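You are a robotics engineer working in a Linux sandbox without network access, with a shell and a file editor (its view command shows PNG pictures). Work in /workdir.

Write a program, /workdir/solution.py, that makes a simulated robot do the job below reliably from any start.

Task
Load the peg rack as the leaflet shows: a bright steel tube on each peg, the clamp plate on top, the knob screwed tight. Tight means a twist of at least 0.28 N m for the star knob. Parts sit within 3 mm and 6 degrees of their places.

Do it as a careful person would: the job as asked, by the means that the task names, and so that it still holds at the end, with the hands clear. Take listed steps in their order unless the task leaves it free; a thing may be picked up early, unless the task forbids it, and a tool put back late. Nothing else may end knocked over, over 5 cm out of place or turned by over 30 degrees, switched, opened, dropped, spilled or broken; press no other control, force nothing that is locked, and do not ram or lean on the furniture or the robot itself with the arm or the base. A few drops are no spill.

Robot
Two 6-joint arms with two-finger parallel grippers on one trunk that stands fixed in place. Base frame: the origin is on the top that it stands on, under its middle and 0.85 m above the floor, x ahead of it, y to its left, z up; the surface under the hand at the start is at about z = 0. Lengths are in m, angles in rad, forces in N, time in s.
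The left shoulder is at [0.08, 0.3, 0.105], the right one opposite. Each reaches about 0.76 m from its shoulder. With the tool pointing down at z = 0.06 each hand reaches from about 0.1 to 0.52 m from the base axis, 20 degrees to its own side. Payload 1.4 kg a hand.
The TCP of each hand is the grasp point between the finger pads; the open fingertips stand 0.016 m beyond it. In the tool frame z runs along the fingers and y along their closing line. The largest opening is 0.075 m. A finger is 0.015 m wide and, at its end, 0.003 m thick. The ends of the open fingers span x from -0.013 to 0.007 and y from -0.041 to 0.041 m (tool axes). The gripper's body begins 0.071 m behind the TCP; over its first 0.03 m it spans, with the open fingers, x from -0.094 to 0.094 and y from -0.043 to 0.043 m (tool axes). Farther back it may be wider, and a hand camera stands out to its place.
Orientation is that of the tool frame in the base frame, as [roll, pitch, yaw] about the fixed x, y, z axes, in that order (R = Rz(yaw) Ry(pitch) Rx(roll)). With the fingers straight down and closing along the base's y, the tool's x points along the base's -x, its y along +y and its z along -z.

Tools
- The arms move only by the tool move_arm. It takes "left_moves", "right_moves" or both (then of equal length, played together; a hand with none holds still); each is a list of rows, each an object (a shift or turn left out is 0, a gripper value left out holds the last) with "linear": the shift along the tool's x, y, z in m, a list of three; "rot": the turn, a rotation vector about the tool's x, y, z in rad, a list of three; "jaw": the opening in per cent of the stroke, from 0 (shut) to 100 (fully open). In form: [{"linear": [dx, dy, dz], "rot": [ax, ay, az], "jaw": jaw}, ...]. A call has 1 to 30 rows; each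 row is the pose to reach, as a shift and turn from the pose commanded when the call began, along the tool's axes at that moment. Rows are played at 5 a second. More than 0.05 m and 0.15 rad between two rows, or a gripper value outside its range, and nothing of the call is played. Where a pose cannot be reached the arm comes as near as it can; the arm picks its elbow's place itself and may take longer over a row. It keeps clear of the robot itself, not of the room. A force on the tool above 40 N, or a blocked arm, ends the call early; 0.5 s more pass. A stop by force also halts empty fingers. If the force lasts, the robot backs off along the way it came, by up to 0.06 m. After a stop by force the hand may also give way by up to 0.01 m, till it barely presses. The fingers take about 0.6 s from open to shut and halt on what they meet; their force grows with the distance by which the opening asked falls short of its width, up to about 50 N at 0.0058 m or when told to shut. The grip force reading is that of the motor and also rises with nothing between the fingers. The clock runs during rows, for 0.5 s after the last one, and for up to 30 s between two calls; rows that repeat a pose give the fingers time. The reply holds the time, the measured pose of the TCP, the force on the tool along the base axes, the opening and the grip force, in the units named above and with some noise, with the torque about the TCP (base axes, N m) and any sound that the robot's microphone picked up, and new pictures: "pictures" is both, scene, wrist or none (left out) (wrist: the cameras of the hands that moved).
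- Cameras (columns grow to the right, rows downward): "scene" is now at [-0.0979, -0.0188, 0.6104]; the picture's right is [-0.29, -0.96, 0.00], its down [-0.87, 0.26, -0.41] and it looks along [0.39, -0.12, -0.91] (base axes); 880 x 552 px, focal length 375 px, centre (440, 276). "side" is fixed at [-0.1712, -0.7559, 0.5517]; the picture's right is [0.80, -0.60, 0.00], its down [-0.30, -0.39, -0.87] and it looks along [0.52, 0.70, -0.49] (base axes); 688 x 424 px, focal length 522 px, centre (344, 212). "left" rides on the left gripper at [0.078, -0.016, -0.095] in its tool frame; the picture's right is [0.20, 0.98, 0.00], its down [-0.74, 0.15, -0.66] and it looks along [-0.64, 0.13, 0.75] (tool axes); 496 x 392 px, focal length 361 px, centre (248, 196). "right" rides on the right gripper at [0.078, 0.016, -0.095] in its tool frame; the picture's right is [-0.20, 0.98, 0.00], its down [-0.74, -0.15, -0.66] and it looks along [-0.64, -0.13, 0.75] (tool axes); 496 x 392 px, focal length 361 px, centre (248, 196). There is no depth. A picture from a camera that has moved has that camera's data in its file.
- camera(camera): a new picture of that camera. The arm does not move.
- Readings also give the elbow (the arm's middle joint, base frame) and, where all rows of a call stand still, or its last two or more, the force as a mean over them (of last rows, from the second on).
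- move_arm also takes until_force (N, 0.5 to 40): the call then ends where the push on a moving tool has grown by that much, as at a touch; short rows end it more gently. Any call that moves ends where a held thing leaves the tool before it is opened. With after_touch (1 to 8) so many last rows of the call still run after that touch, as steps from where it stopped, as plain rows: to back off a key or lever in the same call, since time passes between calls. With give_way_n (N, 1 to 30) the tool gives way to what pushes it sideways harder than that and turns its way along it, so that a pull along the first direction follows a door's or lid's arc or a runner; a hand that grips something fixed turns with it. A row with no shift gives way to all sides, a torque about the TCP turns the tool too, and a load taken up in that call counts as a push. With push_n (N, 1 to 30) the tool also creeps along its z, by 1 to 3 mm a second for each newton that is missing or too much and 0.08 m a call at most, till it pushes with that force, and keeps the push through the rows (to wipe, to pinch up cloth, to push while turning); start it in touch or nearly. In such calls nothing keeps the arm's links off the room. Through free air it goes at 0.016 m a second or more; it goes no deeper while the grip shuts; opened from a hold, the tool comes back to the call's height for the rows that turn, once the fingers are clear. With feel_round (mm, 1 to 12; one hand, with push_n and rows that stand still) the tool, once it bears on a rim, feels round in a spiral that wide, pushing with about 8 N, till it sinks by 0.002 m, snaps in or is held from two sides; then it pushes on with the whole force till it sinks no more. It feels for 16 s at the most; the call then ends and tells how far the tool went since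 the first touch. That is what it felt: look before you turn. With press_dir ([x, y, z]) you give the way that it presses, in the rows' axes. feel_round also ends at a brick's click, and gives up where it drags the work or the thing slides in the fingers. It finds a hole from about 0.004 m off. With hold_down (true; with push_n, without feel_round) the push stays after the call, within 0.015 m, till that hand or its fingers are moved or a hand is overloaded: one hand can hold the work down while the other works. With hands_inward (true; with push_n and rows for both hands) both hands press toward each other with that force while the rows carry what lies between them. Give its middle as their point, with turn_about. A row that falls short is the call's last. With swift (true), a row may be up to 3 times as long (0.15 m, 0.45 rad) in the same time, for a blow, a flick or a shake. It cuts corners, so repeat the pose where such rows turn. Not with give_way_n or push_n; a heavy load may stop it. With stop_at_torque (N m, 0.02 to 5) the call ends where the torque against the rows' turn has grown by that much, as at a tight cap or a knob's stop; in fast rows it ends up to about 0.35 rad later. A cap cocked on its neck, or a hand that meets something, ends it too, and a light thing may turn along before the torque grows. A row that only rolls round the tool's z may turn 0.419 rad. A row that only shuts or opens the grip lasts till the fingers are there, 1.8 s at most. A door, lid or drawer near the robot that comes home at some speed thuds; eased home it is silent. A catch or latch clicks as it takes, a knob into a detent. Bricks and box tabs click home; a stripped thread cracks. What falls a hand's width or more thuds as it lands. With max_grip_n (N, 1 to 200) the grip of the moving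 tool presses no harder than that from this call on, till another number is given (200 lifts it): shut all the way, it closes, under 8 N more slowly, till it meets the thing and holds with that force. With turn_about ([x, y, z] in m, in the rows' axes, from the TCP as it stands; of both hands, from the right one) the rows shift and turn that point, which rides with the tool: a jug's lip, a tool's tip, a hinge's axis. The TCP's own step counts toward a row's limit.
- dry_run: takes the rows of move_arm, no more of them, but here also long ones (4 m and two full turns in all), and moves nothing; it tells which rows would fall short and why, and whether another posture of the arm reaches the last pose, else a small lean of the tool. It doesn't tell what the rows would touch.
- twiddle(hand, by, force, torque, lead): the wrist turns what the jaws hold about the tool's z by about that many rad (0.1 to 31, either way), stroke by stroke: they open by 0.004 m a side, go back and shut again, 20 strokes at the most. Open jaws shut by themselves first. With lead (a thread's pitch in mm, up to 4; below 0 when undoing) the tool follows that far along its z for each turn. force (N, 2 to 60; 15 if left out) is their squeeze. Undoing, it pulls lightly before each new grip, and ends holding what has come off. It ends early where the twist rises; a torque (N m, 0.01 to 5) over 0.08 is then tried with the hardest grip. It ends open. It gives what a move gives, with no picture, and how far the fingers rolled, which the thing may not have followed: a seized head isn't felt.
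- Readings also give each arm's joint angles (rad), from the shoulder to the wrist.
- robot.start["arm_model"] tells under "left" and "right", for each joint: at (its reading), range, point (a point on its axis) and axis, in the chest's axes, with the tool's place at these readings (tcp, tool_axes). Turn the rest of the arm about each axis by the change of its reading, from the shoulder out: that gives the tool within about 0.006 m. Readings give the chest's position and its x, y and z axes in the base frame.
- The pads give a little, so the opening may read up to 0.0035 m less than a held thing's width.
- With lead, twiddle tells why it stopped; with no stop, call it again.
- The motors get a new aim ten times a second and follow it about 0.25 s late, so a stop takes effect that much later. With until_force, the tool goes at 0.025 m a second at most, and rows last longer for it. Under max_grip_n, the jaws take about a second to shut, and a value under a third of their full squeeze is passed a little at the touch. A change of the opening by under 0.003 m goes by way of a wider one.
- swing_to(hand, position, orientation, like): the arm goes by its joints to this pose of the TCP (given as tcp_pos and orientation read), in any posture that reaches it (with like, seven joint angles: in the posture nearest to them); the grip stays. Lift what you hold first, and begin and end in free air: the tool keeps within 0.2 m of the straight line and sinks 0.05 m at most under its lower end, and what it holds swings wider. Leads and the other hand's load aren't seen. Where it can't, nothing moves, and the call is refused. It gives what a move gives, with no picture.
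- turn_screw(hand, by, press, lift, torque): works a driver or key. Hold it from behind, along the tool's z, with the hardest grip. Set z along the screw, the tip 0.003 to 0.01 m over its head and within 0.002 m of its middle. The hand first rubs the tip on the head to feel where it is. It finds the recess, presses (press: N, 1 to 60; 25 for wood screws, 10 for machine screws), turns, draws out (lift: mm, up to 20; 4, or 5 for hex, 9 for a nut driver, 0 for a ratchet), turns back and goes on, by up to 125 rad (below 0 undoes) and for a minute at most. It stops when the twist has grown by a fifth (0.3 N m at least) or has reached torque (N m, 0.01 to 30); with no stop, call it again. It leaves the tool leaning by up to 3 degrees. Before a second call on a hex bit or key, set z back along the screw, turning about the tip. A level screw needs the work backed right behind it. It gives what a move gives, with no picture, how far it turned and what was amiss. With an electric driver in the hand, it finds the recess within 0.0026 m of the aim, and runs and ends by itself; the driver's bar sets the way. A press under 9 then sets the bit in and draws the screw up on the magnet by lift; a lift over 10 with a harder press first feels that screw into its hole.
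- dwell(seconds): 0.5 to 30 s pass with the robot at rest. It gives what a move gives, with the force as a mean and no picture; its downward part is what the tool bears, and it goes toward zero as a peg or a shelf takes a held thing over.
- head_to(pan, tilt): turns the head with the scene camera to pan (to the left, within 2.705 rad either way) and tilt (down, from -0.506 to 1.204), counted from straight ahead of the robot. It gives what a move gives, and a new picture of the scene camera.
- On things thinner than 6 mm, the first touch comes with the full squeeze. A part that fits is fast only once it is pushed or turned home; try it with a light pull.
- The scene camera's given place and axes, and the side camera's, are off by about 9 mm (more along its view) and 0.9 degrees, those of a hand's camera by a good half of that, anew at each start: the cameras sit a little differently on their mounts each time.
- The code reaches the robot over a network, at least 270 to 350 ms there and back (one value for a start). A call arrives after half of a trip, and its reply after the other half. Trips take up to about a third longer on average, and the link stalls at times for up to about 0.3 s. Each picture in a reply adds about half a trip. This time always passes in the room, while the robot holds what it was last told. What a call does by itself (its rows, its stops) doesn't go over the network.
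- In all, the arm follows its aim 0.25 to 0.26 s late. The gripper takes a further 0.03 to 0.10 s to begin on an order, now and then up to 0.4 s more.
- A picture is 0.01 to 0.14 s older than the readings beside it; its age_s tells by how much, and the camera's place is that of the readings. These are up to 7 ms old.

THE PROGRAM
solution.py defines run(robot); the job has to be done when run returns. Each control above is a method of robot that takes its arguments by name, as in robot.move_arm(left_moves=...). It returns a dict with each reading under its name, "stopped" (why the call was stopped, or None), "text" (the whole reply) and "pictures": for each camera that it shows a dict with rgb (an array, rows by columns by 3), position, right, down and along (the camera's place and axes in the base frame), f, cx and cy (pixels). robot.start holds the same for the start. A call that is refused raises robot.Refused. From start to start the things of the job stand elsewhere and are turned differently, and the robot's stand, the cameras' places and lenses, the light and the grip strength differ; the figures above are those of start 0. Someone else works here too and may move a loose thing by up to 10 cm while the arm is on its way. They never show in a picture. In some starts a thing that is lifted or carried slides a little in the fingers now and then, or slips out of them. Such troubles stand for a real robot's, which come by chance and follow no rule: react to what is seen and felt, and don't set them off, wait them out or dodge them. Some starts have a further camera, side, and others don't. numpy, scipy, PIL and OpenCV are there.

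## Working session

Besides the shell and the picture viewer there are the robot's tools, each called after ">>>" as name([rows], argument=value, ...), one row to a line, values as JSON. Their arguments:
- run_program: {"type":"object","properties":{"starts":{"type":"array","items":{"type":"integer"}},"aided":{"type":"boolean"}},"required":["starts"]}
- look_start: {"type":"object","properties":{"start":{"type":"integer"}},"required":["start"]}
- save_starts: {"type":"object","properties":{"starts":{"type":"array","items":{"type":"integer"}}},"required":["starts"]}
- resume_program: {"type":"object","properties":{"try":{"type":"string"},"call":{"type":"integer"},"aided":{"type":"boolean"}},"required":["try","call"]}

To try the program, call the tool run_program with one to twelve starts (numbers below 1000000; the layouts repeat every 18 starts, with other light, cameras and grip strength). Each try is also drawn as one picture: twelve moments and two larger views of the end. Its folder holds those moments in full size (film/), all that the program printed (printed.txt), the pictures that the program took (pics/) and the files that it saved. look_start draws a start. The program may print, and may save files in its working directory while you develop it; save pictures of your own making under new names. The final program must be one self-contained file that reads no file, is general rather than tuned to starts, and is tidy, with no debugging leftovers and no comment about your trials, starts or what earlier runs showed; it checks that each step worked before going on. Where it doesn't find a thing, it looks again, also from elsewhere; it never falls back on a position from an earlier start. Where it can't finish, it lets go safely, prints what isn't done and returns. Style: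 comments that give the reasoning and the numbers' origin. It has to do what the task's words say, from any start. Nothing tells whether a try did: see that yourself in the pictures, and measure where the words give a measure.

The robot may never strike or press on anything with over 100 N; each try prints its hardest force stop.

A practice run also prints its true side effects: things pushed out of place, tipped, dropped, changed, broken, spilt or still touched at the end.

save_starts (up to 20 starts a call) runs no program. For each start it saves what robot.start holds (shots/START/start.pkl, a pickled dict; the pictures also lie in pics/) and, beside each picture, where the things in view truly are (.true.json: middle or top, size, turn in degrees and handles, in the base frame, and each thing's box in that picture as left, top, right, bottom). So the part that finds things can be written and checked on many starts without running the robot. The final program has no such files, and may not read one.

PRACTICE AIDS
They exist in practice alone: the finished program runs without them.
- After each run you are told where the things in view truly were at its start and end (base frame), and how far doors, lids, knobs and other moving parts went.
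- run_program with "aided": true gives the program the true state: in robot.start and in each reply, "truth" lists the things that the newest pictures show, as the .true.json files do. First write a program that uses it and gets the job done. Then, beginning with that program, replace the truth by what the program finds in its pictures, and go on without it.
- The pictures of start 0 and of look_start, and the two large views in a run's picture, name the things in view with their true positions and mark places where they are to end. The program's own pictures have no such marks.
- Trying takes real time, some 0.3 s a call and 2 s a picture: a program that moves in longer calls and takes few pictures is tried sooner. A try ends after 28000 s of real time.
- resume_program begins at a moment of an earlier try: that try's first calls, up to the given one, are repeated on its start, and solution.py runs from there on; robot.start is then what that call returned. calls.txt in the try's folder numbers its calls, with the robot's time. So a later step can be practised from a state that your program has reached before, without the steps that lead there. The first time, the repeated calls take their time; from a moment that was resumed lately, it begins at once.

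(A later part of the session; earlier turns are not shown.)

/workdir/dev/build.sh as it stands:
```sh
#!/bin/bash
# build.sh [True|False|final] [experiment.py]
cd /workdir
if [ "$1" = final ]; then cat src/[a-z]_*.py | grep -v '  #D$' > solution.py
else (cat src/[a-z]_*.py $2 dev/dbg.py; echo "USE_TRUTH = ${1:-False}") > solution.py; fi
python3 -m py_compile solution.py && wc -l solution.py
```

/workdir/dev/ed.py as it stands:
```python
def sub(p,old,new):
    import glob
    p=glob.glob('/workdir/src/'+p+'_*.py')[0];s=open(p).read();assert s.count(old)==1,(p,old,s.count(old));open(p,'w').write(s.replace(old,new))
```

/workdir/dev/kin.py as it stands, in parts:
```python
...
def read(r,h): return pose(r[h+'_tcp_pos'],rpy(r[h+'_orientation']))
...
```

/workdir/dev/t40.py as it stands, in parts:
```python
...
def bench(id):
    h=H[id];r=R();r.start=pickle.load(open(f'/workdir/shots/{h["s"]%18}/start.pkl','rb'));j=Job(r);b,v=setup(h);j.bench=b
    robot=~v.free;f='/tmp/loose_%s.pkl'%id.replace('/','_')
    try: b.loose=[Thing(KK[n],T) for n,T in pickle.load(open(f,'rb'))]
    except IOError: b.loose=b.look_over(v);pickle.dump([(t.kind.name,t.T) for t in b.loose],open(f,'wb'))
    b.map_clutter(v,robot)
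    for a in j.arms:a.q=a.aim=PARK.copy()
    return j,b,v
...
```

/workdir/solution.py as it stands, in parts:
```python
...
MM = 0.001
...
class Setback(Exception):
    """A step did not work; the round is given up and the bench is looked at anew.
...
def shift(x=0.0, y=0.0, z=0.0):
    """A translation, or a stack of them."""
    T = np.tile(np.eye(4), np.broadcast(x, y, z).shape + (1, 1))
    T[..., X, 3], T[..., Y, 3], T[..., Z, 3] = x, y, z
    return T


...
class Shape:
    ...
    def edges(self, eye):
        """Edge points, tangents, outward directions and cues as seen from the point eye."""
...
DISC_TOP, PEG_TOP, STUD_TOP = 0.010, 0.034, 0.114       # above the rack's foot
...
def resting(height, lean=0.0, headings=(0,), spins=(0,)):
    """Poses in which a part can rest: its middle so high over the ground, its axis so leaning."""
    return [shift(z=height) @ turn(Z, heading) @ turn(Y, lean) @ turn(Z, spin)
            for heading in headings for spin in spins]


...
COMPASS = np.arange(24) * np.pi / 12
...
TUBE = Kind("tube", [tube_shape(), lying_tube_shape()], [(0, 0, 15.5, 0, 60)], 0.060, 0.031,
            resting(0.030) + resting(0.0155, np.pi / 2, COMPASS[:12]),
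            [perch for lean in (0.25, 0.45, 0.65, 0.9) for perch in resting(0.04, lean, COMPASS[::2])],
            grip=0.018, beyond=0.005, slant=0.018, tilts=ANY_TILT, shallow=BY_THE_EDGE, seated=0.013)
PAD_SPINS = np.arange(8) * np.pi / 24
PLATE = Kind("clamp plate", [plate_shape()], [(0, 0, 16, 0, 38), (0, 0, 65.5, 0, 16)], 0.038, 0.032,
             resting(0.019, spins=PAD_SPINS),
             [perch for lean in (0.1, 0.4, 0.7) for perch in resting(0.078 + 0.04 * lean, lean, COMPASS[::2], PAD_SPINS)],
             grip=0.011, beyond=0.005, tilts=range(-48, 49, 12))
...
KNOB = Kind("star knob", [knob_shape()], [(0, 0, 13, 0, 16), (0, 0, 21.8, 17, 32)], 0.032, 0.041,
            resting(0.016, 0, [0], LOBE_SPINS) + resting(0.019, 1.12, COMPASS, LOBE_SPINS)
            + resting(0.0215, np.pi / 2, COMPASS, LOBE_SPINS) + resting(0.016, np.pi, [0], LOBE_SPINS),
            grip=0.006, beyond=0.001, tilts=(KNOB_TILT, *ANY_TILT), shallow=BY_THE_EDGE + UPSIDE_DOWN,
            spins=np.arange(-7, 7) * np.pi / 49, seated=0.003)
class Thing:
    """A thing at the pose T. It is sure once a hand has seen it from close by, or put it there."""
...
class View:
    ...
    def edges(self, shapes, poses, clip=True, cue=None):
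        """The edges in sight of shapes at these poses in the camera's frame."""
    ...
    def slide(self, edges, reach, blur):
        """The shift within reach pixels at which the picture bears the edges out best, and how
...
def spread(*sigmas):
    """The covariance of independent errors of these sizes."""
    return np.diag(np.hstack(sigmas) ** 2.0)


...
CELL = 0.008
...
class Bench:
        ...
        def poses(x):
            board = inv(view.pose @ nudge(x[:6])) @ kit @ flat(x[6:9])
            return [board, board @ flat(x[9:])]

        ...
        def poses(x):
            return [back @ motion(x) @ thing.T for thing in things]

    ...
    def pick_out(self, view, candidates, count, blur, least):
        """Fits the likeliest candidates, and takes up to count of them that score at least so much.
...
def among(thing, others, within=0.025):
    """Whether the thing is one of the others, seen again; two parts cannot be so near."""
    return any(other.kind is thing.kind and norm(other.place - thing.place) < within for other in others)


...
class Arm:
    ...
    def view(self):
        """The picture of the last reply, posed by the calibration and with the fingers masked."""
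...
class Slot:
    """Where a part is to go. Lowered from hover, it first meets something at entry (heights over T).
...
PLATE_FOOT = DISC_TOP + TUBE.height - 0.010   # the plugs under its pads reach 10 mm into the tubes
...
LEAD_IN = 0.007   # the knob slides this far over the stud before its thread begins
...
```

```bash
cd /workdir && sed -n 1521,1800p solution.py
```

```text
class Job:
    def __init__(self, robot):
        self.robot, self.bench = robot, Bench()
        self.arms = [Arm(robot, "left"), Arm(robot, "right")]
        self.head_mount = np.eye(4)
        self.twists, self.tight, self.setbacks = [], False, 0
        self.fallen = False   # whether a part has got lost since the rack was last searched

    # Looking over the bench

    def travel(self, arm, goal, gap=None, look=False):
        if arm.parked:   # a stop of the other arm has also reset this one's commanded pose
            arm.take_over()
        arm.offset, arm.refuge = np.zeros(6), None
        path = route(self.bench, arm, goal, max(gap or 0, arm.gap))
        arm.move(path, gap, rest=2 if look else 0, look=look)

    def park(self, *arms):
        for arm in arms:
            if not arm.parked:
                self.travel(arm, PARK)

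    def make_way(self, arm):
        self.park(*(other for other in self.arms if other is not arm))

    def begin(self):
        """Raises both hands straight out of whatever they hang over, folds the arms back, and
        finds the kit."""
        for arm in self.arms:
            raised = arm.q - [0, 0.35, 0, 0.2, 0, 0]
            arm.move(np.r_[np.linspace(arm.q, raised, 7), np.linspace(raised, PARK, 16)], STROKE, look=True)
            arm.find_mount(View(arm.reply["pictures"][arm.hand]))   # against the plain ceiling
        pan = self.robot.start["head pan, tilt"][0]
        for turned in (0, -0.4, 0.4, -0.8, 0.8):
            mount = self.bench.find_kit(self.head_view(pan + turned))
            if mount is not None:
                self.head_mount = mount
                return
        raise Setback("the rack was not found")

    def head_view(self, pan):
        view = View(self.robot.head_to(pan=float(pan), tilt=1.05)["pictures"]["scene"])
        view.pose = view.pose @ self.head_mount
        for arm in self.arms:
            arm.mask(view)
        return view

    def survey(self):
        """Looks where the loose parts and everything else stand now. Returns the picture."""
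        bench = self.bench
        self.park(*self.arms)
        view = self.head_view(np.arctan2(bench.rack.place[Y], bench.rack.place[X] + 0.15))
        robot = ~view.free
        bench.follow_rack(view)
        bench.update(bench.look_over(view))
        bench.map_clutter(view, robot)
        return view

    def able_arms(self):
        """The arms that can get a view of the rack; without one, an arm cannot be calibrated."""
        return [arm for arm in self.arms if arm.calibrated or self.rack_viewpoint(arm) is not None]

    def main_arm(self):
        """The arm that has seen the most of the rack."""
        return max(self.arms, key=lambda arm: len(arm.viewpoints))

    def look_down(self, place, arms):
        """Takes a picture of a place with a hand camera, from high up. Returns its arm, if any can."""
        for arm in sorted(arms, key=lambda arm: norm(arm.foot[:3, 3] - place) - 0.1 * arm.calibrated):
            if viewpoint(self.bench, arm, place) is not None:
                self.calibrate(arm)
                q = viewpoint(self.bench, arm, place)
                if q is not None:
                    self.travel(arm, q, STROKE, look=True)
                    return arm

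    def scan(self, kind, overview, arms):
        """Searches with the hand cameras for a part that the head does not see, beginning where
        the head's view is blocked."""
        bench = self.bench
        places = np.mgrid[0.1:0.47:0.04, -0.46:0.47:0.04, 0:1].reshape(3, -1).T + [0, bench.rack.place[Y], 0.02]
        places = places[within_reach(places) & (clearances(bench, places[:, None], np.zeros(1)).min(1) > 0)]
        places = places[np.argsort(overview.shows(overview.project(places)), kind="stable")]
        while len(places) and not bench.parts(kind):
            arm, places = self.look_down(places[0], arms), places[1:]
            if arm:
                view = arm.view()
                near = norm(places - view.pose[:3, 3], axis=1) < 0.4
                places = places[~(near & view.shows(view.project(places)))]
                found = [thing for thing in bench.look_over(view) if thing.kind is kind]
                bench.loose += [Thing(kind, thing.T, sure=True) for thing in found]

    def search_rack(self, kind):
        """Looks from several sides for a part that has fallen on the rack and caught there."""
        arm, self.fallen = self.main_arm(), False
        self.make_way(arm)
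        for _ in range(3):
            self.view_rack(arm)
            view = arm.view()
            found = self.bench.find_caught(view, kind)
            if found:
                return self.bench.loose.append(Thing(kind, found[0].T, sure=True))

    def find(self, kind, overview, arms):
        """Returns the parts of a kind that are known well enough to go for them.

        From the head a shadow may pass for a lying tube, and it is hard to tell how the knob rests.
        So those are first looked at from above, as is anything faint if there is nothing better.
        """
        bench = self.bench
        if self.fallen and kind.perches and len(bench.parts(kind)) < bench.missing(kind):
            self.search_rack(kind)
        ready = [thing for thing in bench.parts(kind) if thing.sure or (thing.standing and kind is not KNOB)]
        if ready:   # one that has caught on the rack is in the way of the others
            return [thing for thing in ready if bench.caught(thing)] or ready
        for faint in (False, True):
            if faint and not bench.parts(kind):
                bench.loose += bench.find(overview, kind, 2, POSSIBLE)
            for thing in bench.parts(kind):
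                arm = not thing.sure and self.look_down(thing.place, arms)
                if arm and not self.find_again(arm, thing):
                    bench.loose.remove(thing)
        self.scan(kind, overview, arms)
        return bench.parts(kind)

    # Looking at the rack with a hand camera

    def sight(self, arm, view, part=None):
        """Fits the rack and what is on it to a hand camera's picture, which calibrates the arm.

        It also measures how high the given mounted part sits. Returns whether all that is seen,
        or None if too little of the rack is in view to tell.
        """
        things = [thing for thing in [self.bench.rack] + self.bench.mounted if thing is not part]
        shapes = [thing.kind.shapes[0] for thing in things + [part or arm.load] if thing]
        prior = spread([1] * 6, 0.0005, 0.0005, 0.004, 0.01, 0.01, 0.3)

        def poses(x):
            back = inv(view.pose @ nudge(x))
            extra = [back @ part.moved(x[6:])] if part else [inv(arm.mount()) @ arm.load.T] if arm.load else []
            return [back @ thing.T for thing in things] + extra

        def fit(search):
            start = np.zeros(12)
            if search:
                slid, _ = view.slide(view.edges(shapes[:len(things)], poses(start)), 75, 3)
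                start[3:5] = slid[1] / view.focal, -slid[0] / view.focal
            if part:
                guesses = [np.r_[start[:8], z, 0, 0, spin] for z, spin in product(np.arange(-4, 13, 2) * MM, part.kind.spins)]
                start = max(guesses, key=lambda x: view.slide(view.edges(shapes[-1:], poses(x)[-1:]), 2, 2)[1] - 3 * abs(x[8]))
            prior[:6, :6] = arm.prior(arm.camera)
            x, covariance, borne, seen = view.fit(shapes, poses, prior, start, (8, 6, 4, 3, 2, 1.5, 1, 1))
            rack_share = borne[:len(things)].sum() / max(seen[:len(things)].sum(), 60)
            return x, covariance, rack_share, borne[-1] / max(seen[-1], 10)

        if np.sum(view.edges(shapes, poses(np.zeros(12))).body < len(things)) < 60:
            return None
        x, covariance, rack_share, part_share = fit(search=not arm.calibrated)
        if rack_share < 0.55:   # the rack may have been pushed
            arm.doubt = arm.doubt + UNCALIBRATED / 4
            x, covariance, rack_share, part_share = fit(search=True)
        if rack_share < 0.5:
            return False
        arm.learn(arm.camera, x[:6], covariance[:6, :6])
        there = bool(part_share > 0.6)   # a part shows over 0.7 of its edges, chance bears out up to 0.5
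        if part and there:
            part.T = part.moved(x[6:])
        return not part or there

    def rack_viewpoint(self, arm):
        return viewpoint(self.bench, arm, self.bench.rack.place + [0, 0, 0.06 if self.bench.mounted else 0.03])

    def view_rack(self, arm, part=None):
        """Looks at the rack from a new side. Returns whether it is seen, with the part on it."""
        q = self.rack_viewpoint(arm)
        if q is None:
            raise Setback(f"the {arm.hand} hand cannot get a view of the rack")
        self.travel(arm, q, STROKE, look=True)
        if self.sight(arm, arm.view(), part):
            arm.viewpoints.append(q)
            return True
        arm.failures.append(q)
        return False

    def calibrate(self, arm):
        self.make_way(arm)
        while not arm.calibrated:
            if not self.view_rack(arm):
                raise Setback(f"the {arm.hand} camera does not make out the rack")

    def confirm(self, arm, part, within):
        """Checks, if need be from other sides, that a mounted part is there, and no more than so
        far over its place."""
        place = part.T
        seen = self.sight(arm, arm.view(), part) or any(self.view_rack(arm, part) for _ in range(2))
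        excess, part.T = part.place[Z] - place[Z, 3], place
        part.sure = seen and excess < within
        if not part.sure:
            if not seen or part.kind is not KNOB:   # the knob may be screwed on further
                self.bench.mounted.remove(part)
                self.fallen = True
            raise Setback(f"the {part.kind.name} " + (f"sits {excess / MM:.0f} mm high" if seen else "is not in its place"))

    # Taking a part

    def find_again(self, arm, thing):
        """Measures the thing, and what stands round it, in the hand camera's picture. Returns
        whether it is there."""
        bench, view = self.bench, arm.view()
        eye, own = view.pose[:3, 3], view.silhouette(thing, 12)
        for other in [bench.rack] + bench.mounted:   # a part that has fallen may lie before them
            behind = other is bench.rack or norm(other.place - eye) > norm(thing.place - eye)
            view.hide(view.silhouette(other, 1) & ~(own & behind))
        near = [other for other in bench.loose if norm(other.place - thing.place) < 0.08]
        for other in sorted(near, key=lambda other: norm(other.place - eye)):
            if other is thing or view.shows(view.project(other.place[None]))[0]:
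                # 36 pixels are about half a tube's width. A caught part may lean another way than it seemed.
                rests, reach = (other.kind.perches, 72) if bench.caught(other) else (other.kind.rests, 36)
                candidates = bench.spot(view, other.kind, rests, [other.place], reach, 2)
                least = POSSIBLE if other is thing and not thing.standing else LIKELY
                seen = bench.pick_out(view, candidates + [Thing(other.kind, other.T.copy(), other.sure)], 1, 2, least)
                if seen:
                    other.T, other.sure = seen[0].T, True
                elif other is thing:
                    thing.sure = False
                    bench.blanks.append(thing)
        return thing.sure

    def approach(self, plan):
        """Brings the open fingers round the plan's part. Returns the plan as it was adapted."""
        bench, arm, thing, kind, stood = self.bench, plan.arm, plan.thing, plan.thing.kind, plan.thing.standing
        self.travel(arm, plan.over_part, kind.width + 0.012, look=True)
        for looks in range(6):
            if not self.find_again(arm, thing) or (thing.standing != stood and not bench.caught(thing)):
                raise Setback(f"the {kind.name} is not as it was seen")
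            plan = best_plan(bench, [arm], [thing], [plan.slot], arm.q)
            if plan is None:
                raise Setback(f"the {kind.name} cannot be gripped as it lies")
            tool = plan.frame @ plan.grip
            way = change(arm.tool(), tool @ shift(z=-CLOSE))
            if norm(way[:3]) > 0.035 or norm(way[3:]) > 0.25:
                self.travel(arm, plan.over_part, look=True)
                continue
            # The fingers open as wide as keeps them clearest of both the part and its neighbours.
            gaps = kind.width + np.array([0.008, 0.012, 0.018, 0.026])
            gap = gaps[np.argmin([posture_cost(bench, arm, tool @ shift(z=[0, -0.02]), gap)[0] for gap in gaps])]
            # Two looks are to agree. A lying tube's ends are faint, so in the end less has to do.
            last = looks > 0 and norm(way[:3]) < (0.005 if looks < 3 else 0.012)
            arm.settle(tool @ shift(z=-CLOSE), tool[:3, Z], 0.0012, 3, gap=gap, look=not last)
            if last:
                arm.refuge = tool @ shift(z=-APPROACH)
                arm.move(arm.line(tool, 0.006))
                if norm(change(tool, arm.tool())[:3]) > 0.012:   # a finger on the part would be 0.02 short
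                    raise Setback(f"the fingers are held up on their way round the {kind.name}")
                return plan
        raise Setback(f"the {kind.name} does not stay where it is")

    def take(self, plan):
        """Picks the plan's part up. Returns the plan as it was adapted."""
        plan = self.approach(plan)
        arm, thing, kind = plan.arm, plan.thing, plan.thing.kind
        arm.move(gap=0, rest=2)
        if not arm.grips(kind):
            thing.sure = False
            raise Setback(f"the fingers missed the {kind.name}")
        # Shutting has centred the part and squared it to the fingers; it keeps its spin.
        held = inv(arm.tool()) @ plan.frame
        axis = held[:3, Z] * [1, 0, 1]
        held = nudge(np.r_[0, -held[Y, 3], 0, np.cross(held[:3, Z], axis / norm(axis))]) @ held
        held[Y, 3] = 0
        if kind is PLATE or (kind is KNOB and thing.standing):
            held = held @ inv(plan.frame) @ thing.T
        self.bench.loose.remove(thing)
        arm.load, arm.grasp, arm.source = Thing(kind, held), Thing(kind, held), arm.tool()
        arm.refuge = shift(z=LIFT) @ arm.source
        arm.move(arm.line(arm.refuge, 0.012), rest=0)
        if not arm.grips(kind):
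            raise Setback(f"the {kind.name} slipped out")
        return plan
```

```bash
cd /workdir && sed -n 1801,2090p solution.py
```

```text
    # Putting it down

    def put(self, plan):
        """Carries the held part to the slot and lowers it there, with a few newtons at the end."""
        arm, slot, part = plan.arm, plan.slot, plan.arm.load

        def tool_at(height):
            now = inv(slot.T) @ arm.tool() @ part.T
            spin, step = np.arctan2(now[Y, X] - now[X, Y], now[X, X] + now[Y, Y]), 2 * np.pi / slot.spins
            if slot.spins < len(SPINS):
                spin = np.round(spin / step) * step
            return shift(z=height) @ slot.T @ turn(Z, spin) @ inv(part.T)

        def height():
            return (arm.tool() @ part.T)[Z, 3] - slot.T[Z, 3]

        def look():
            view = arm.view()
            if not arm.grips(part.kind):
                raise Setback(f"the {part.kind.name} slipped out")
            seen = arm.measure_load(view)
            if slot.on_rack and (not seen or self.sight(arm, view) is False):
                raise Setback(f"the {arm.hand} camera does not make out both rack and {part.kind.name}")

        # Over the rack the part comes in above the tops of the tubes.
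        self.travel(arm, arm.above(plan.over_slot, 0.035 * slot.on_rack), look=True)
        # If it catches, it is tried again a little to either side, first along the camera's view,
        # which is what the pictures tell least well.
        for aside in np.array([(0, 0), (0, 0), (1.5, 0), (-1.5, 0), (0, 1.5), (0, -1.5), (3, 0), (-3, 0)]) * MM:
            look()
            if slot.on_rack:
                arm.settle(tool_at(slot.entry + 0.005), PLUMB, 0.002, 2, look=True)
                look()
            top, arm.refuge = tool_at(slot.entry + (0.004 if slot.on_rack else 0.01)), tool_at(slot.hover)
            top[:2, 3] += top[:2, :2] @ aside
            arm.settle(top, PLUMB, 0.0007 if slot.on_rack else 0.003)
            for depth in (slot.entry - 0.012, -0.004) if slot.entry > 0.015 else (-0.004,):
                arm.move(arm.line(shift(z=depth + slot.T[Z, 3] - (top @ part.T)[Z, 3]) @ top, 0.004))
                if height() > depth + 0.008:
                    break
            if not arm.grips(part.kind):
                raise Setback(f"the {part.kind.name} slipped out")
            if height() < part.kind.seated or not slot.on_rack:
                return
            self.withdraw(arm)
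        raise Setback(f"the {part.kind.name} does not go on", weight=3)

    def release(self, arm):
        """Lets the part go and rises from it."""
        arm.move(gap=arm.load.kind.width + 0.008, rest=3)
        arm.load = None
        self.withdraw(arm)

    def open_slots(self):
        """Where the part may go that the leaflet asks for next."""
        bench, rack = self.bench, self.bench.rack.T
        if bench.missing(TUBE):
            entry = PEG_TOP - DISC_TOP
            seats = [Thing(TUBE, rack @ shift(*peg * MM, DISC_TOP + TUBE.height / 2)) for peg in PEGS]
            return [Slot(TUBE, seat.T, entry, entry + 0.012, tilt=0.35) for seat in seats if not among(seat, bench.mounted)]
        if bench.missing(PLATE):
            entry = STUD_TOP - PLATE_FOOT - 0.008
            return [Slot(PLATE, rack @ shift(z=PLATE_FOOT + PLATE.height / 2), entry, entry + 0.012, spins=6, tilt=0.45)]
        return [Slot(KNOB, rack @ shift(z=STUD_TOP - LEAD_IN + KNOB.height / 2), LEAD_IN, LEAD_IN + 0.008, tilt=0.1)]

    def round(self):
        """Looks over the bench and brings one part to the rack, or nearer to it."""
        bench = self.bench
        overview = self.survey()
        if not bench.missing(KNOB):
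            return self.screw(self.back_to_knob())
        if bench.mounted and not bench.mounted[-1].sure:
            arm = self.main_arm()
            self.view_rack(arm)
            return self.confirm(arm, bench.mounted[-1], SEATED)
        kind, arms = self.open_slots()[0].kind, self.able_arms()
        things = self.find(kind, overview, arms)
        if not things:
            bench.blanks, self.fallen = [], True
            raise Setback(f"no {kind.name} was found", weight=4)
        plan = choose(bench, arms, things, self.open_slots())
        while plan and not plan.arm.calibrated:
            self.calibrate(plan.arm)
            plan = choose(bench, arms, things, self.open_slots())
        if plan is None:   # perhaps it was seen wrongly, so it is sought anew
            bench.blanks, self.fallen = bench.blanks + things, bench.caught(things[0])
            bench.loose = bench.without(things).loose
            raise Setback(f"no hand can bring the {kind.name} to the rack", weight=3)
        arm, slot = plan.arm, plan.slot
        self.make_way(arm)
        self.put(self.take(plan))
        if not slot.on_rack:
            bench.loose.append(Thing(kind, slot.T, sure=True))
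            return self.release(arm)
        bench.mounted.append(Thing(kind, slot.T))
        arm.source = None
        if kind is KNOB:
            return self.screw(arm)
        self.release(arm)
        self.confirm(arm, bench.mounted[-1], SEATED)

    # Screwing the knob down

    def about_stud(self, angle, sink=0.0):
        """The motion that turns something clockwise about the stud and lowers it."""
        rack = self.bench.rack.T
        return rack @ shift(z=-sink) @ turn(Z, -angle) @ inv(rack)

    def twist(self, last=1):
        """The most that the knob has held against the wrist in the last so many steps.

        It runs free in most steps, so their median is the joint's own friction."""
        return max(max(self.twists[-last:]) - min(np.median(self.twists), 0.25), 0) if self.twists else 0

    def stroke(self, arm):
        """Turns the gripped knob as far as the wrist can. Returns whether it has come tight.

        The robot's own stop on torque is set off by the joints' friction, so the turn is made in
        steps, each so short that it could not take the twist past TWIST_AIM.
        """
        start, angle, strained = arm.tool(arm.aim), 0.0, 0.0
        while True:
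            # After a new grip the twist is soon back where it was, so the last few steps count.
            step = (TWIST_AIM - min(self.twist(4), TWIST_ENOUGH)) / TWIST_RATE
            angle += step
            goal = self.about_stud(angle, PITCH * angle / (2 * np.pi)) @ start
            if np.isnan(arm.solve(goal)).any():
                return False
            arm.refuge = shift(z=0.03) @ goal
            arm.move([arm.solve(goal)])
            self.twists.append(-arm.tool()[:3, Z] @ arm.reply[arm.hand + "_ft_torque"])
            twist = self.twist()
            if twist > TWIST_ENOUGH:
                return True
            strained = strained + step if twist > 0.15 else 0
            if strained > 1:
                raise Setback("the rack turns with the knob")

    def regrip(self, arm, seat):
        """Turns the open hand back round the knob as far as the wrist goes, and grips it anew.

        The fingers are long enough to hold it at any height of its way down, so the hand always
        grips a little over its final seat.
        """
        arm.load = None
        arm.move(gap=KNOB.width + 0.016, rest=3)
        across = arm.tool()[:2, Y]
        grip = shift(*seat[:3, 3]) @ turn(Z, np.arctan2(-across[X], across[Y])) @ shift(z=0.003) @ grips(KNOB)[0]
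        way_back = arm.solve(self.about_stud(-0.12 * np.arange(40)) @ grip, 0.04)
        able = np.isfinite(way_back[:, 0])
        if not able[:4].any():
            raise Setback(f"the {arm.hand} hand cannot turn round the star knob")
        first = able.argmax()
        arm.move(way_back[first:][np.logical_and.accumulate(able[first:])], rest=0)
        arm.refuge = shift(z=0.03) @ arm.tool(arm.aim)
        arm.settle(arm.tool(arm.aim), PLUMB, 0.0015, 2)
        arm.move(gap=0, rest=2)
        if not arm.grips(KNOB):
            raise Setback("the fingers missed the star knob")
        arm.load, arm.source = Thing(KNOB, inv(arm.tool()) @ seat), None

    def screw(self, arm):
        """Screws the knob down stroke by stroke. The hand holds it or is round it to begin with."""
        knob = self.bench.mounted[-1]
        knob.T = self.bench.rack.T @ shift(z=KNOB_FOOT + KNOB.height / 2)
        for _ in range(30):   # its six turns take about ten
            tight = arm.load and self.stroke(arm)
            arm.unwind()
            if tight:
                break
            self.regrip(arm, knob.T)
        else:
            raise Setback("the star knob does not come tight")
        self.release(arm)
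        self.confirm(arm, knob, SEATED)   # or else it has bound on its way
        self.tight = True

    def back_to_knob(self):
        """Checks that the knob still sits on the stud, and brings a hand round it. Returns its arm."""
        slot = self.open_slots()[0]
        arm = min(self.arms, key=lambda arm: slot.options(self.bench, arm)[0].min())
        self.calibrate(arm)
        self.view_rack(arm)
        self.confirm(arm, self.bench.mounted[-1], np.inf)
        cost, q = self.open_slots()[0].options(self.bench, arm)
        if np.isinf(cost.min()):
            raise Setback("no hand can turn the star knob")
        over = q.reshape(-1, 6)[cost.argmin()]
        self.travel(arm, arm.above(over, 0.02), KNOB.width + 0.016, look=True)
        if self.sight(arm, arm.view()) is False:
            raise Setback(f"the {arm.hand} camera does not make out the rack")
        arm.refuge = arm.tool(arm.aim)
        arm.move(arm.line(shift(z=-slot.hover) @ arm.tool(over)))
        return arm

    # When something has gone wrong

    def withdraw(self, arm):
        """Draws a hand back from close work."""
        refuge, arm.refuge = arm.refuge, None
        if refuge is not None:
            if np.isfinite(arm.solve(refuge)).all():
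                arm.move(arm.line(refuge), rest=2, look=True)
            else:
                self.rise(arm, refuge[Z, 3])

    def rise(self, arm, height):
        """Raises the tool to this height, if it is lower."""
        rise = height - arm.tool(arm.aim)[Z, 3]
        if rise > 0:
            arm.move([arm.above(arm.aim, rise * share) for share in np.linspace(0, 1, 7)[1:]], rest=2, look=True)

    def recover(self, arm):
        """Leaves the hand empty and over all parts. A part goes back to where it was taken from."""
        if arm.load and arm.source is not None:
            source, held = Thing(arm.load.kind, arm.source @ arm.grasp.T), arm.tool() @ arm.load.T
            if not arm.grips(source.kind):   # it may have fallen straight into its place
                self.fallen = True
                self.bench.mounted += [Thing(slot.kind, slot.T) for slot in self.open_slots()
                                       if norm((slot.T - held)[:2, 3]) < 0.02]
            else:
                self.withdraw(arm)
                tool = source.T @ inv(arm.load.T)   # the part may have slid in the fingers
                if np.isnan(arm.solve(shift(z=[0, LIFT]) @ tool)).any():
                    tool = arm.source
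                self.travel(arm, arm.line(tool, start=shift(z=LIFT) @ tool)[0])
                arm.move(arm.line(tool, 0.004))
                arm.refuge = tool @ shift(z=-APPROACH)
            self.bench.loose.append(source)
        arm.load = None
        arm.move(gap=max(arm.gap, TUBE.width) + 0.008, rest=4)
        self.withdraw(arm)
        self.rise(arm, 0.1)

    def set_down(self, arm):
        """The last resort for a part that cannot go back: it is lowered as far as there is room
        under it, and let go there."""
        arm.refuge, arm.source = arm.tool(arm.aim), None
        way = arm.solve(shift(z=-0.004 * np.arange(60)) @ arm.refuge)
        room = clearances(self.bench, *arm.balls(np.nan_to_num(way), arm.gap, load_balls(arm.load))).min(-1)
        arm.move(way[np.logical_and.accumulate(np.isfinite(way[:, 0]) & (room > 0))])
        self.recover(arm)

    def attempt(self, step, *arguments):
        """Returns whether a step went through."""
        try:
            step(*arguments)
            return True
        except (Setback, self.robot.Refused) as setback:
            print("Setback:", setback)
            self.setbacks += getattr(setback, "weight", 1)
            return False

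    def work(self):
        """Goes through rounds until the knob is tight, or there is no headway any more."""
        most = 0
        for _ in range(60):   # the eight parts take up to three rounds each
            if not self.attempt(self.round):
                for arm in self.arms:
                    if not arm.parked:
                        if arm.load is None or arm.grips(arm.load.kind):   # a slip is no fault of the posture
                            arm.failures.append(arm.aim)
                        if not any(self.attempt(self.recover, arm) for _ in range(3)) and arm.load:
                            self.attempt(self.set_down, arm)
            mounted = sum(part.sure for part in self.bench.mounted)
            if mounted > most:
                most, self.setbacks = mounted, 0
            if self.tight or self.setbacks >= PATIENCE:
                return


def run(robot):
    job = Job(robot)
    if job.attempt(job.begin):
        job.work()
    for arm in job.arms:
        job.attempt(job.park, arm)
    left = [f"{job.bench.missing(kind)} {kind.name}" for kind in (TUBE, PLATE, KNOB) if job.bench.missing(kind)]
    if job.tight:
        print(f"The rack is loaded and the knob is tight, at {job.twist():.2f} N m.")
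    else:
        print("Not done: the knob is not tight." + (" Not on the rack: " + ", ".join(left) if left else ""))
```

```bash
cd /workdir && cp solution.py /tmp/before_tidy.py && awk 'length>116 {print FILENAME": "FNR": "length": "$0}' src/*.py | grep -v '#D$'; cat dev/ed.py; python3 -m pyflakes solution.py 2>&1 | head; python3 -m pycodestyle --max-line-length=120 solution.py 2>&1 | head -20; tail -c 200 solution.py | xxd | tail -2
```

```text
src/b_shapes.py: 215: 122:              [perch for lean in (0.1, 0.4, 0.7) for perch in resting(0.078 + 0.04 * lean, lean, COMPASS[::2], PAD_SPINS)],
src/d_bench.py: 254: 121:         self.distance = CELL * np.where(taken, 0.5 - distance_transform_edt(taken), distance_transform_edt(~taken) - 0.5)
src/e_arm.py: 16: 117: UNCALIBRATED = spread([0.012, 0.012, 0.005], [0.015, 0.015, 0.02], [0.015, 0.01, 0.012, 0.02, 0.04, 0.05], [0.0] * 6)
src/e_arm.py: 175: 118:             for corners in ([tip, *face[:2]], [root, (0.006, 0.03, -0.075), (0.006, 0, -0.075), (-0.066, 0, -0.055)]):
src/e_arm.py: 225: 127:             guesses = [np.array([u, 0, w, 0, pivot, x[5]]) for u, w, pivot in product(slides, slides, np.arange(-4, 5) * 0.12)]
src/f_plan.py: 243: 117:     return min((plan for plan in plans if plan and np.isfinite(plan.cost)), key=lambda plan: plan.cost, default=None)
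src/g_job.py: 168: 126:                 guesses = [np.r_[start[:8], z, 0, 0, spin] for z, spin in product(np.arange(-4, 13, 2) * MM, part.kind.spins)]
src/g_job.py: 169: 127:                 start = max(guesses, key=lambda x: view.slide(view.edges(shapes[-1:], poses(x)[-1:]), 2, 2)[1] - 3 * abs(x[8]))
src/g_job.py: 224: 124:             raise Setback(f"the {part.kind.name} " + (f"sits {excess / MM:.0f} mm high" if seen else "is not in its place"))
src/g_job.py: 243: 118:                 seen = bench.pick_out(view, candidates + [Thing(other.kind, other.T.copy(), other.sure)], 1, 2, least)
src/g_job.py: 370: 124:             return [Slot(TUBE, seat.T, entry, entry + 0.012, tilt=0.35) for seat in seats if not among(seat, bench.mounted)]
src/g_job.py: 373: 121:             return [Slot(PLATE, rack @ shift(z=PLATE_FOOT + PLATE.height / 2), entry, entry + 0.012, spins=6, tilt=0.45)]
src/g_job.py: 374: 117:         return [Slot(KNOB, rack @ shift(z=STUD_TOP - LEAD_IN + KNOB.height / 2), LEAD_IN, LEAD_IN + 0.008, tilt=0.1)]
def sub(p,old,new):
    import glob
    p=glob.glob('/workdir/src/'+p+'_*.py')[0];s=open(p).read();assert s.count(old)==1,(p,old,s.count(old));open(p,'w').write(s.replace(old,new))
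python3.13: No module named pyflakes
python3.13: No module named pycodestylebash: xxd: command not found
```

```bash
cd /workdir/dev && cat > /tmp/tidy.py <<'EOF'
import sys; sys.path.insert(0,'/workdir/dev')
from ed import sub
sub('b',"""             [perch for lean in (0.1, 0.4, 0.7) for perch in resting(0.078 + 0.04 * lean, lean, COMPASS[::2], PAD_SPINS)],
""","""             [perch for lean in (0.1, 0.4, 0.7)
              for perch in resting(0.078 + 0.04 * lean, lean, COMPASS[::2], PAD_SPINS)],
""")
sub('d',"""        self.distance = CELL * np.where(taken, 0.5 - distance_transform_edt(taken), distance_transform_edt(~taken) - 0.5)
""","""        self.distance = CELL * np.where(taken, 0.5 - distance_transform_edt(taken),
                                        distance_transform_edt(~taken) - 0.5)
""")
sub('e',"""UNCALIBRATED = spread([0.012, 0.012, 0.005], [0.015, 0.015, 0.02], [0.015, 0.01, 0.012, 0.02, 0.04, 0.05], [0.0] * 6)
""","""UNCALIBRATED = spread([0.012, 0.012, 0.005], [0.015, 0.015, 0.02],
                      [0.015, 0.01, 0.012, 0.02, 0.04, 0.05], [0.0] * 6)
""")
sub('e',"""            for corners in ([tip, *face[:2]], [root, (0.006, 0.03, -0.075), (0.006, 0, -0.075), (-0.066, 0, -0.055)]):
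""","""            for corners in ([tip, *face[:2]],
                            [root, (0.006, 0.03, -0.075), (0.006, 0, -0.075), (-0.066, 0, -0.055)]):
""")
sub('e',"""            guesses = [np.array([u, 0, w, 0, pivot, x[5]]) for u, w, pivot in product(slides, slides, np.arange(-4, 5) * 0.12)]
""","""            guesses = [np.array([u, 0, w, 0, pivot, x[5]])
                       for u, w, pivot in product(slides, slides, np.arange(-4, 5) * 0.12)]
""")
sub('f',"""    return min((plan for plan in plans if plan and np.isfinite(plan.cost)), key=lambda plan: plan.cost, default=None)
""","""    return min((plan for plan in plans if plan and np.isfinite(plan.cost)),
               key=lambda plan: plan.cost, default=None)
""")
sub('g',"""                guesses = [np.r_[start[:8], z, 0, 0, spin] for z, spin in product(np.arange(-4, 13, 2) * MM, part.kind.spins)]
                start = max(guesses, key=lambda x: view.slide(view.edges(shapes[-1:], poses(x)[-1:]), 2, 2)[1] - 3 * abs(x[8]))
""","""                guesses = [np.r_[start[:8], z, 0, 0, spin]
                           for z, spin in product(np.arange(-4, 13, 2) * MM, part.kind.spins)]
                start = max(guesses, key=lambda x: view.slide(view.edges(shapes[-1:], poses(x)[-1:]), 2, 2)[1]
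                            - 3 * abs(x[8]))
""")
sub('g',"""            raise Setback(f"the {part.kind.name} " + (f"sits {excess / MM:.0f} mm high" if seen else "is not in its place"))
""","""            raise Setback(f"the {part.kind.name} "
                          + (f"sits {excess / MM:.0f} mm high" if seen else "is not in its place"))
""")
sub('g',"""                seen = bench.pick_out(view, candidates + [Thing(other.kind, other.T.copy(), other.sure)], 1, 2, least)
""","""                seen = bench.pick_out(view, candidates + [Thing(other.kind, other.T.copy(), other.sure)],
                                      1, 2, least)
""")
sub('g',"""            return [Slot(TUBE, seat.T, entry, entry + 0.012, tilt=0.35) for seat in seats if not among(seat, bench.mounted)]
""","""            return [Slot(TUBE, seat.T, entry, entry + 0.012, tilt=0.35)
                    for seat in seats if not among(seat, bench.mounted)]
""")
sub('g',"""            return [Slot(PLATE, rack @ shift(z=PLATE_FOOT + PLATE.height / 2), entry, entry + 0.012, spins=6, tilt=0.45)]
""","""            return [Slot(PLATE, rack @ shift(z=PLATE_FOOT + PLATE.height / 2),
                         entry, entry + 0.012, spins=6, tilt=0.45)]
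""")
sub('g',"""        return [Slot(KNOB, rack @ shift(z=STUD_TOP - LEAD_IN + KNOB.height / 2), LEAD_IN, LEAD_IN + 0.008, tilt=0.1)]
""","""        return [Slot(KNOB, rack @ shift(z=STUD_TOP - LEAD_IN + KNOB.height / 2),
                     LEAD_IN, LEAD_IN + 0.008, tilt=0.1)]
""")
EOF
python3 /tmp/tidy.py && cd /workdir && dev/build.sh final && python3 - <<'EOF'
import ast,re
a=ast.dump(ast.parse(open('/tmp/before_tidy.py').read())); s=open('solution.py').read(); b=ast.dump(ast.parse(s))
print('same tree',a==b)
t=ast.parse(s)
names=set()
for n in t.body:
    if isinstance(n,(ast.FunctionDef,ast.ClassDef)):
        names.add(n.name)
        if isinstance(n,ast.ClassDef):
            names|={m.name for m in n.body if isinstance(m,ast.FunctionDef)}
    elif isinstance(n,ast.Assign):
        for tg in n.targets:
            names|={x.id for x in ast.walk(tg) if isinstance(x,ast.Name)}
print('unused:',[n for n in names if len(re.findall(r'\b'+n+r'\b',s))<2])
print(max(map(len,s.splitlines())), repr(s[-30:]))
EOF
grep -nE '\b(log|shot|st|open|truth|pickle|imwrite|save)\(|truth|#D|TODO|start [0-9]|\btry\b|\btrial|\brun [0-9]' solution.py; python3 -c "import solution"; grep -nE ' +$' solution.py | head
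```

```text
2095 solution.py
same tree True
unused: []
116 '.join(left) if left else ""))\n'
867:    shade = np.log(np.maximum(grey, 20) / TABLE_LEVEL)
879:    return 0.35 * np.log(crosswise / lengthwise) + 0.12 * np.log(end * flank) - 0.6 * darkness + 0.2
1197:        way that they will go next, and each try is shifted by part of the miss before it.
2059:        try:
```

```bash
cd /workdir && cp solution.py good/solution_034.py && rm -rf good/src_034 && cp -r src good/src_034 && md5sum solution.py
```

```text
d2654302e99b6c2ce47066c34921d71c  solution.py
```

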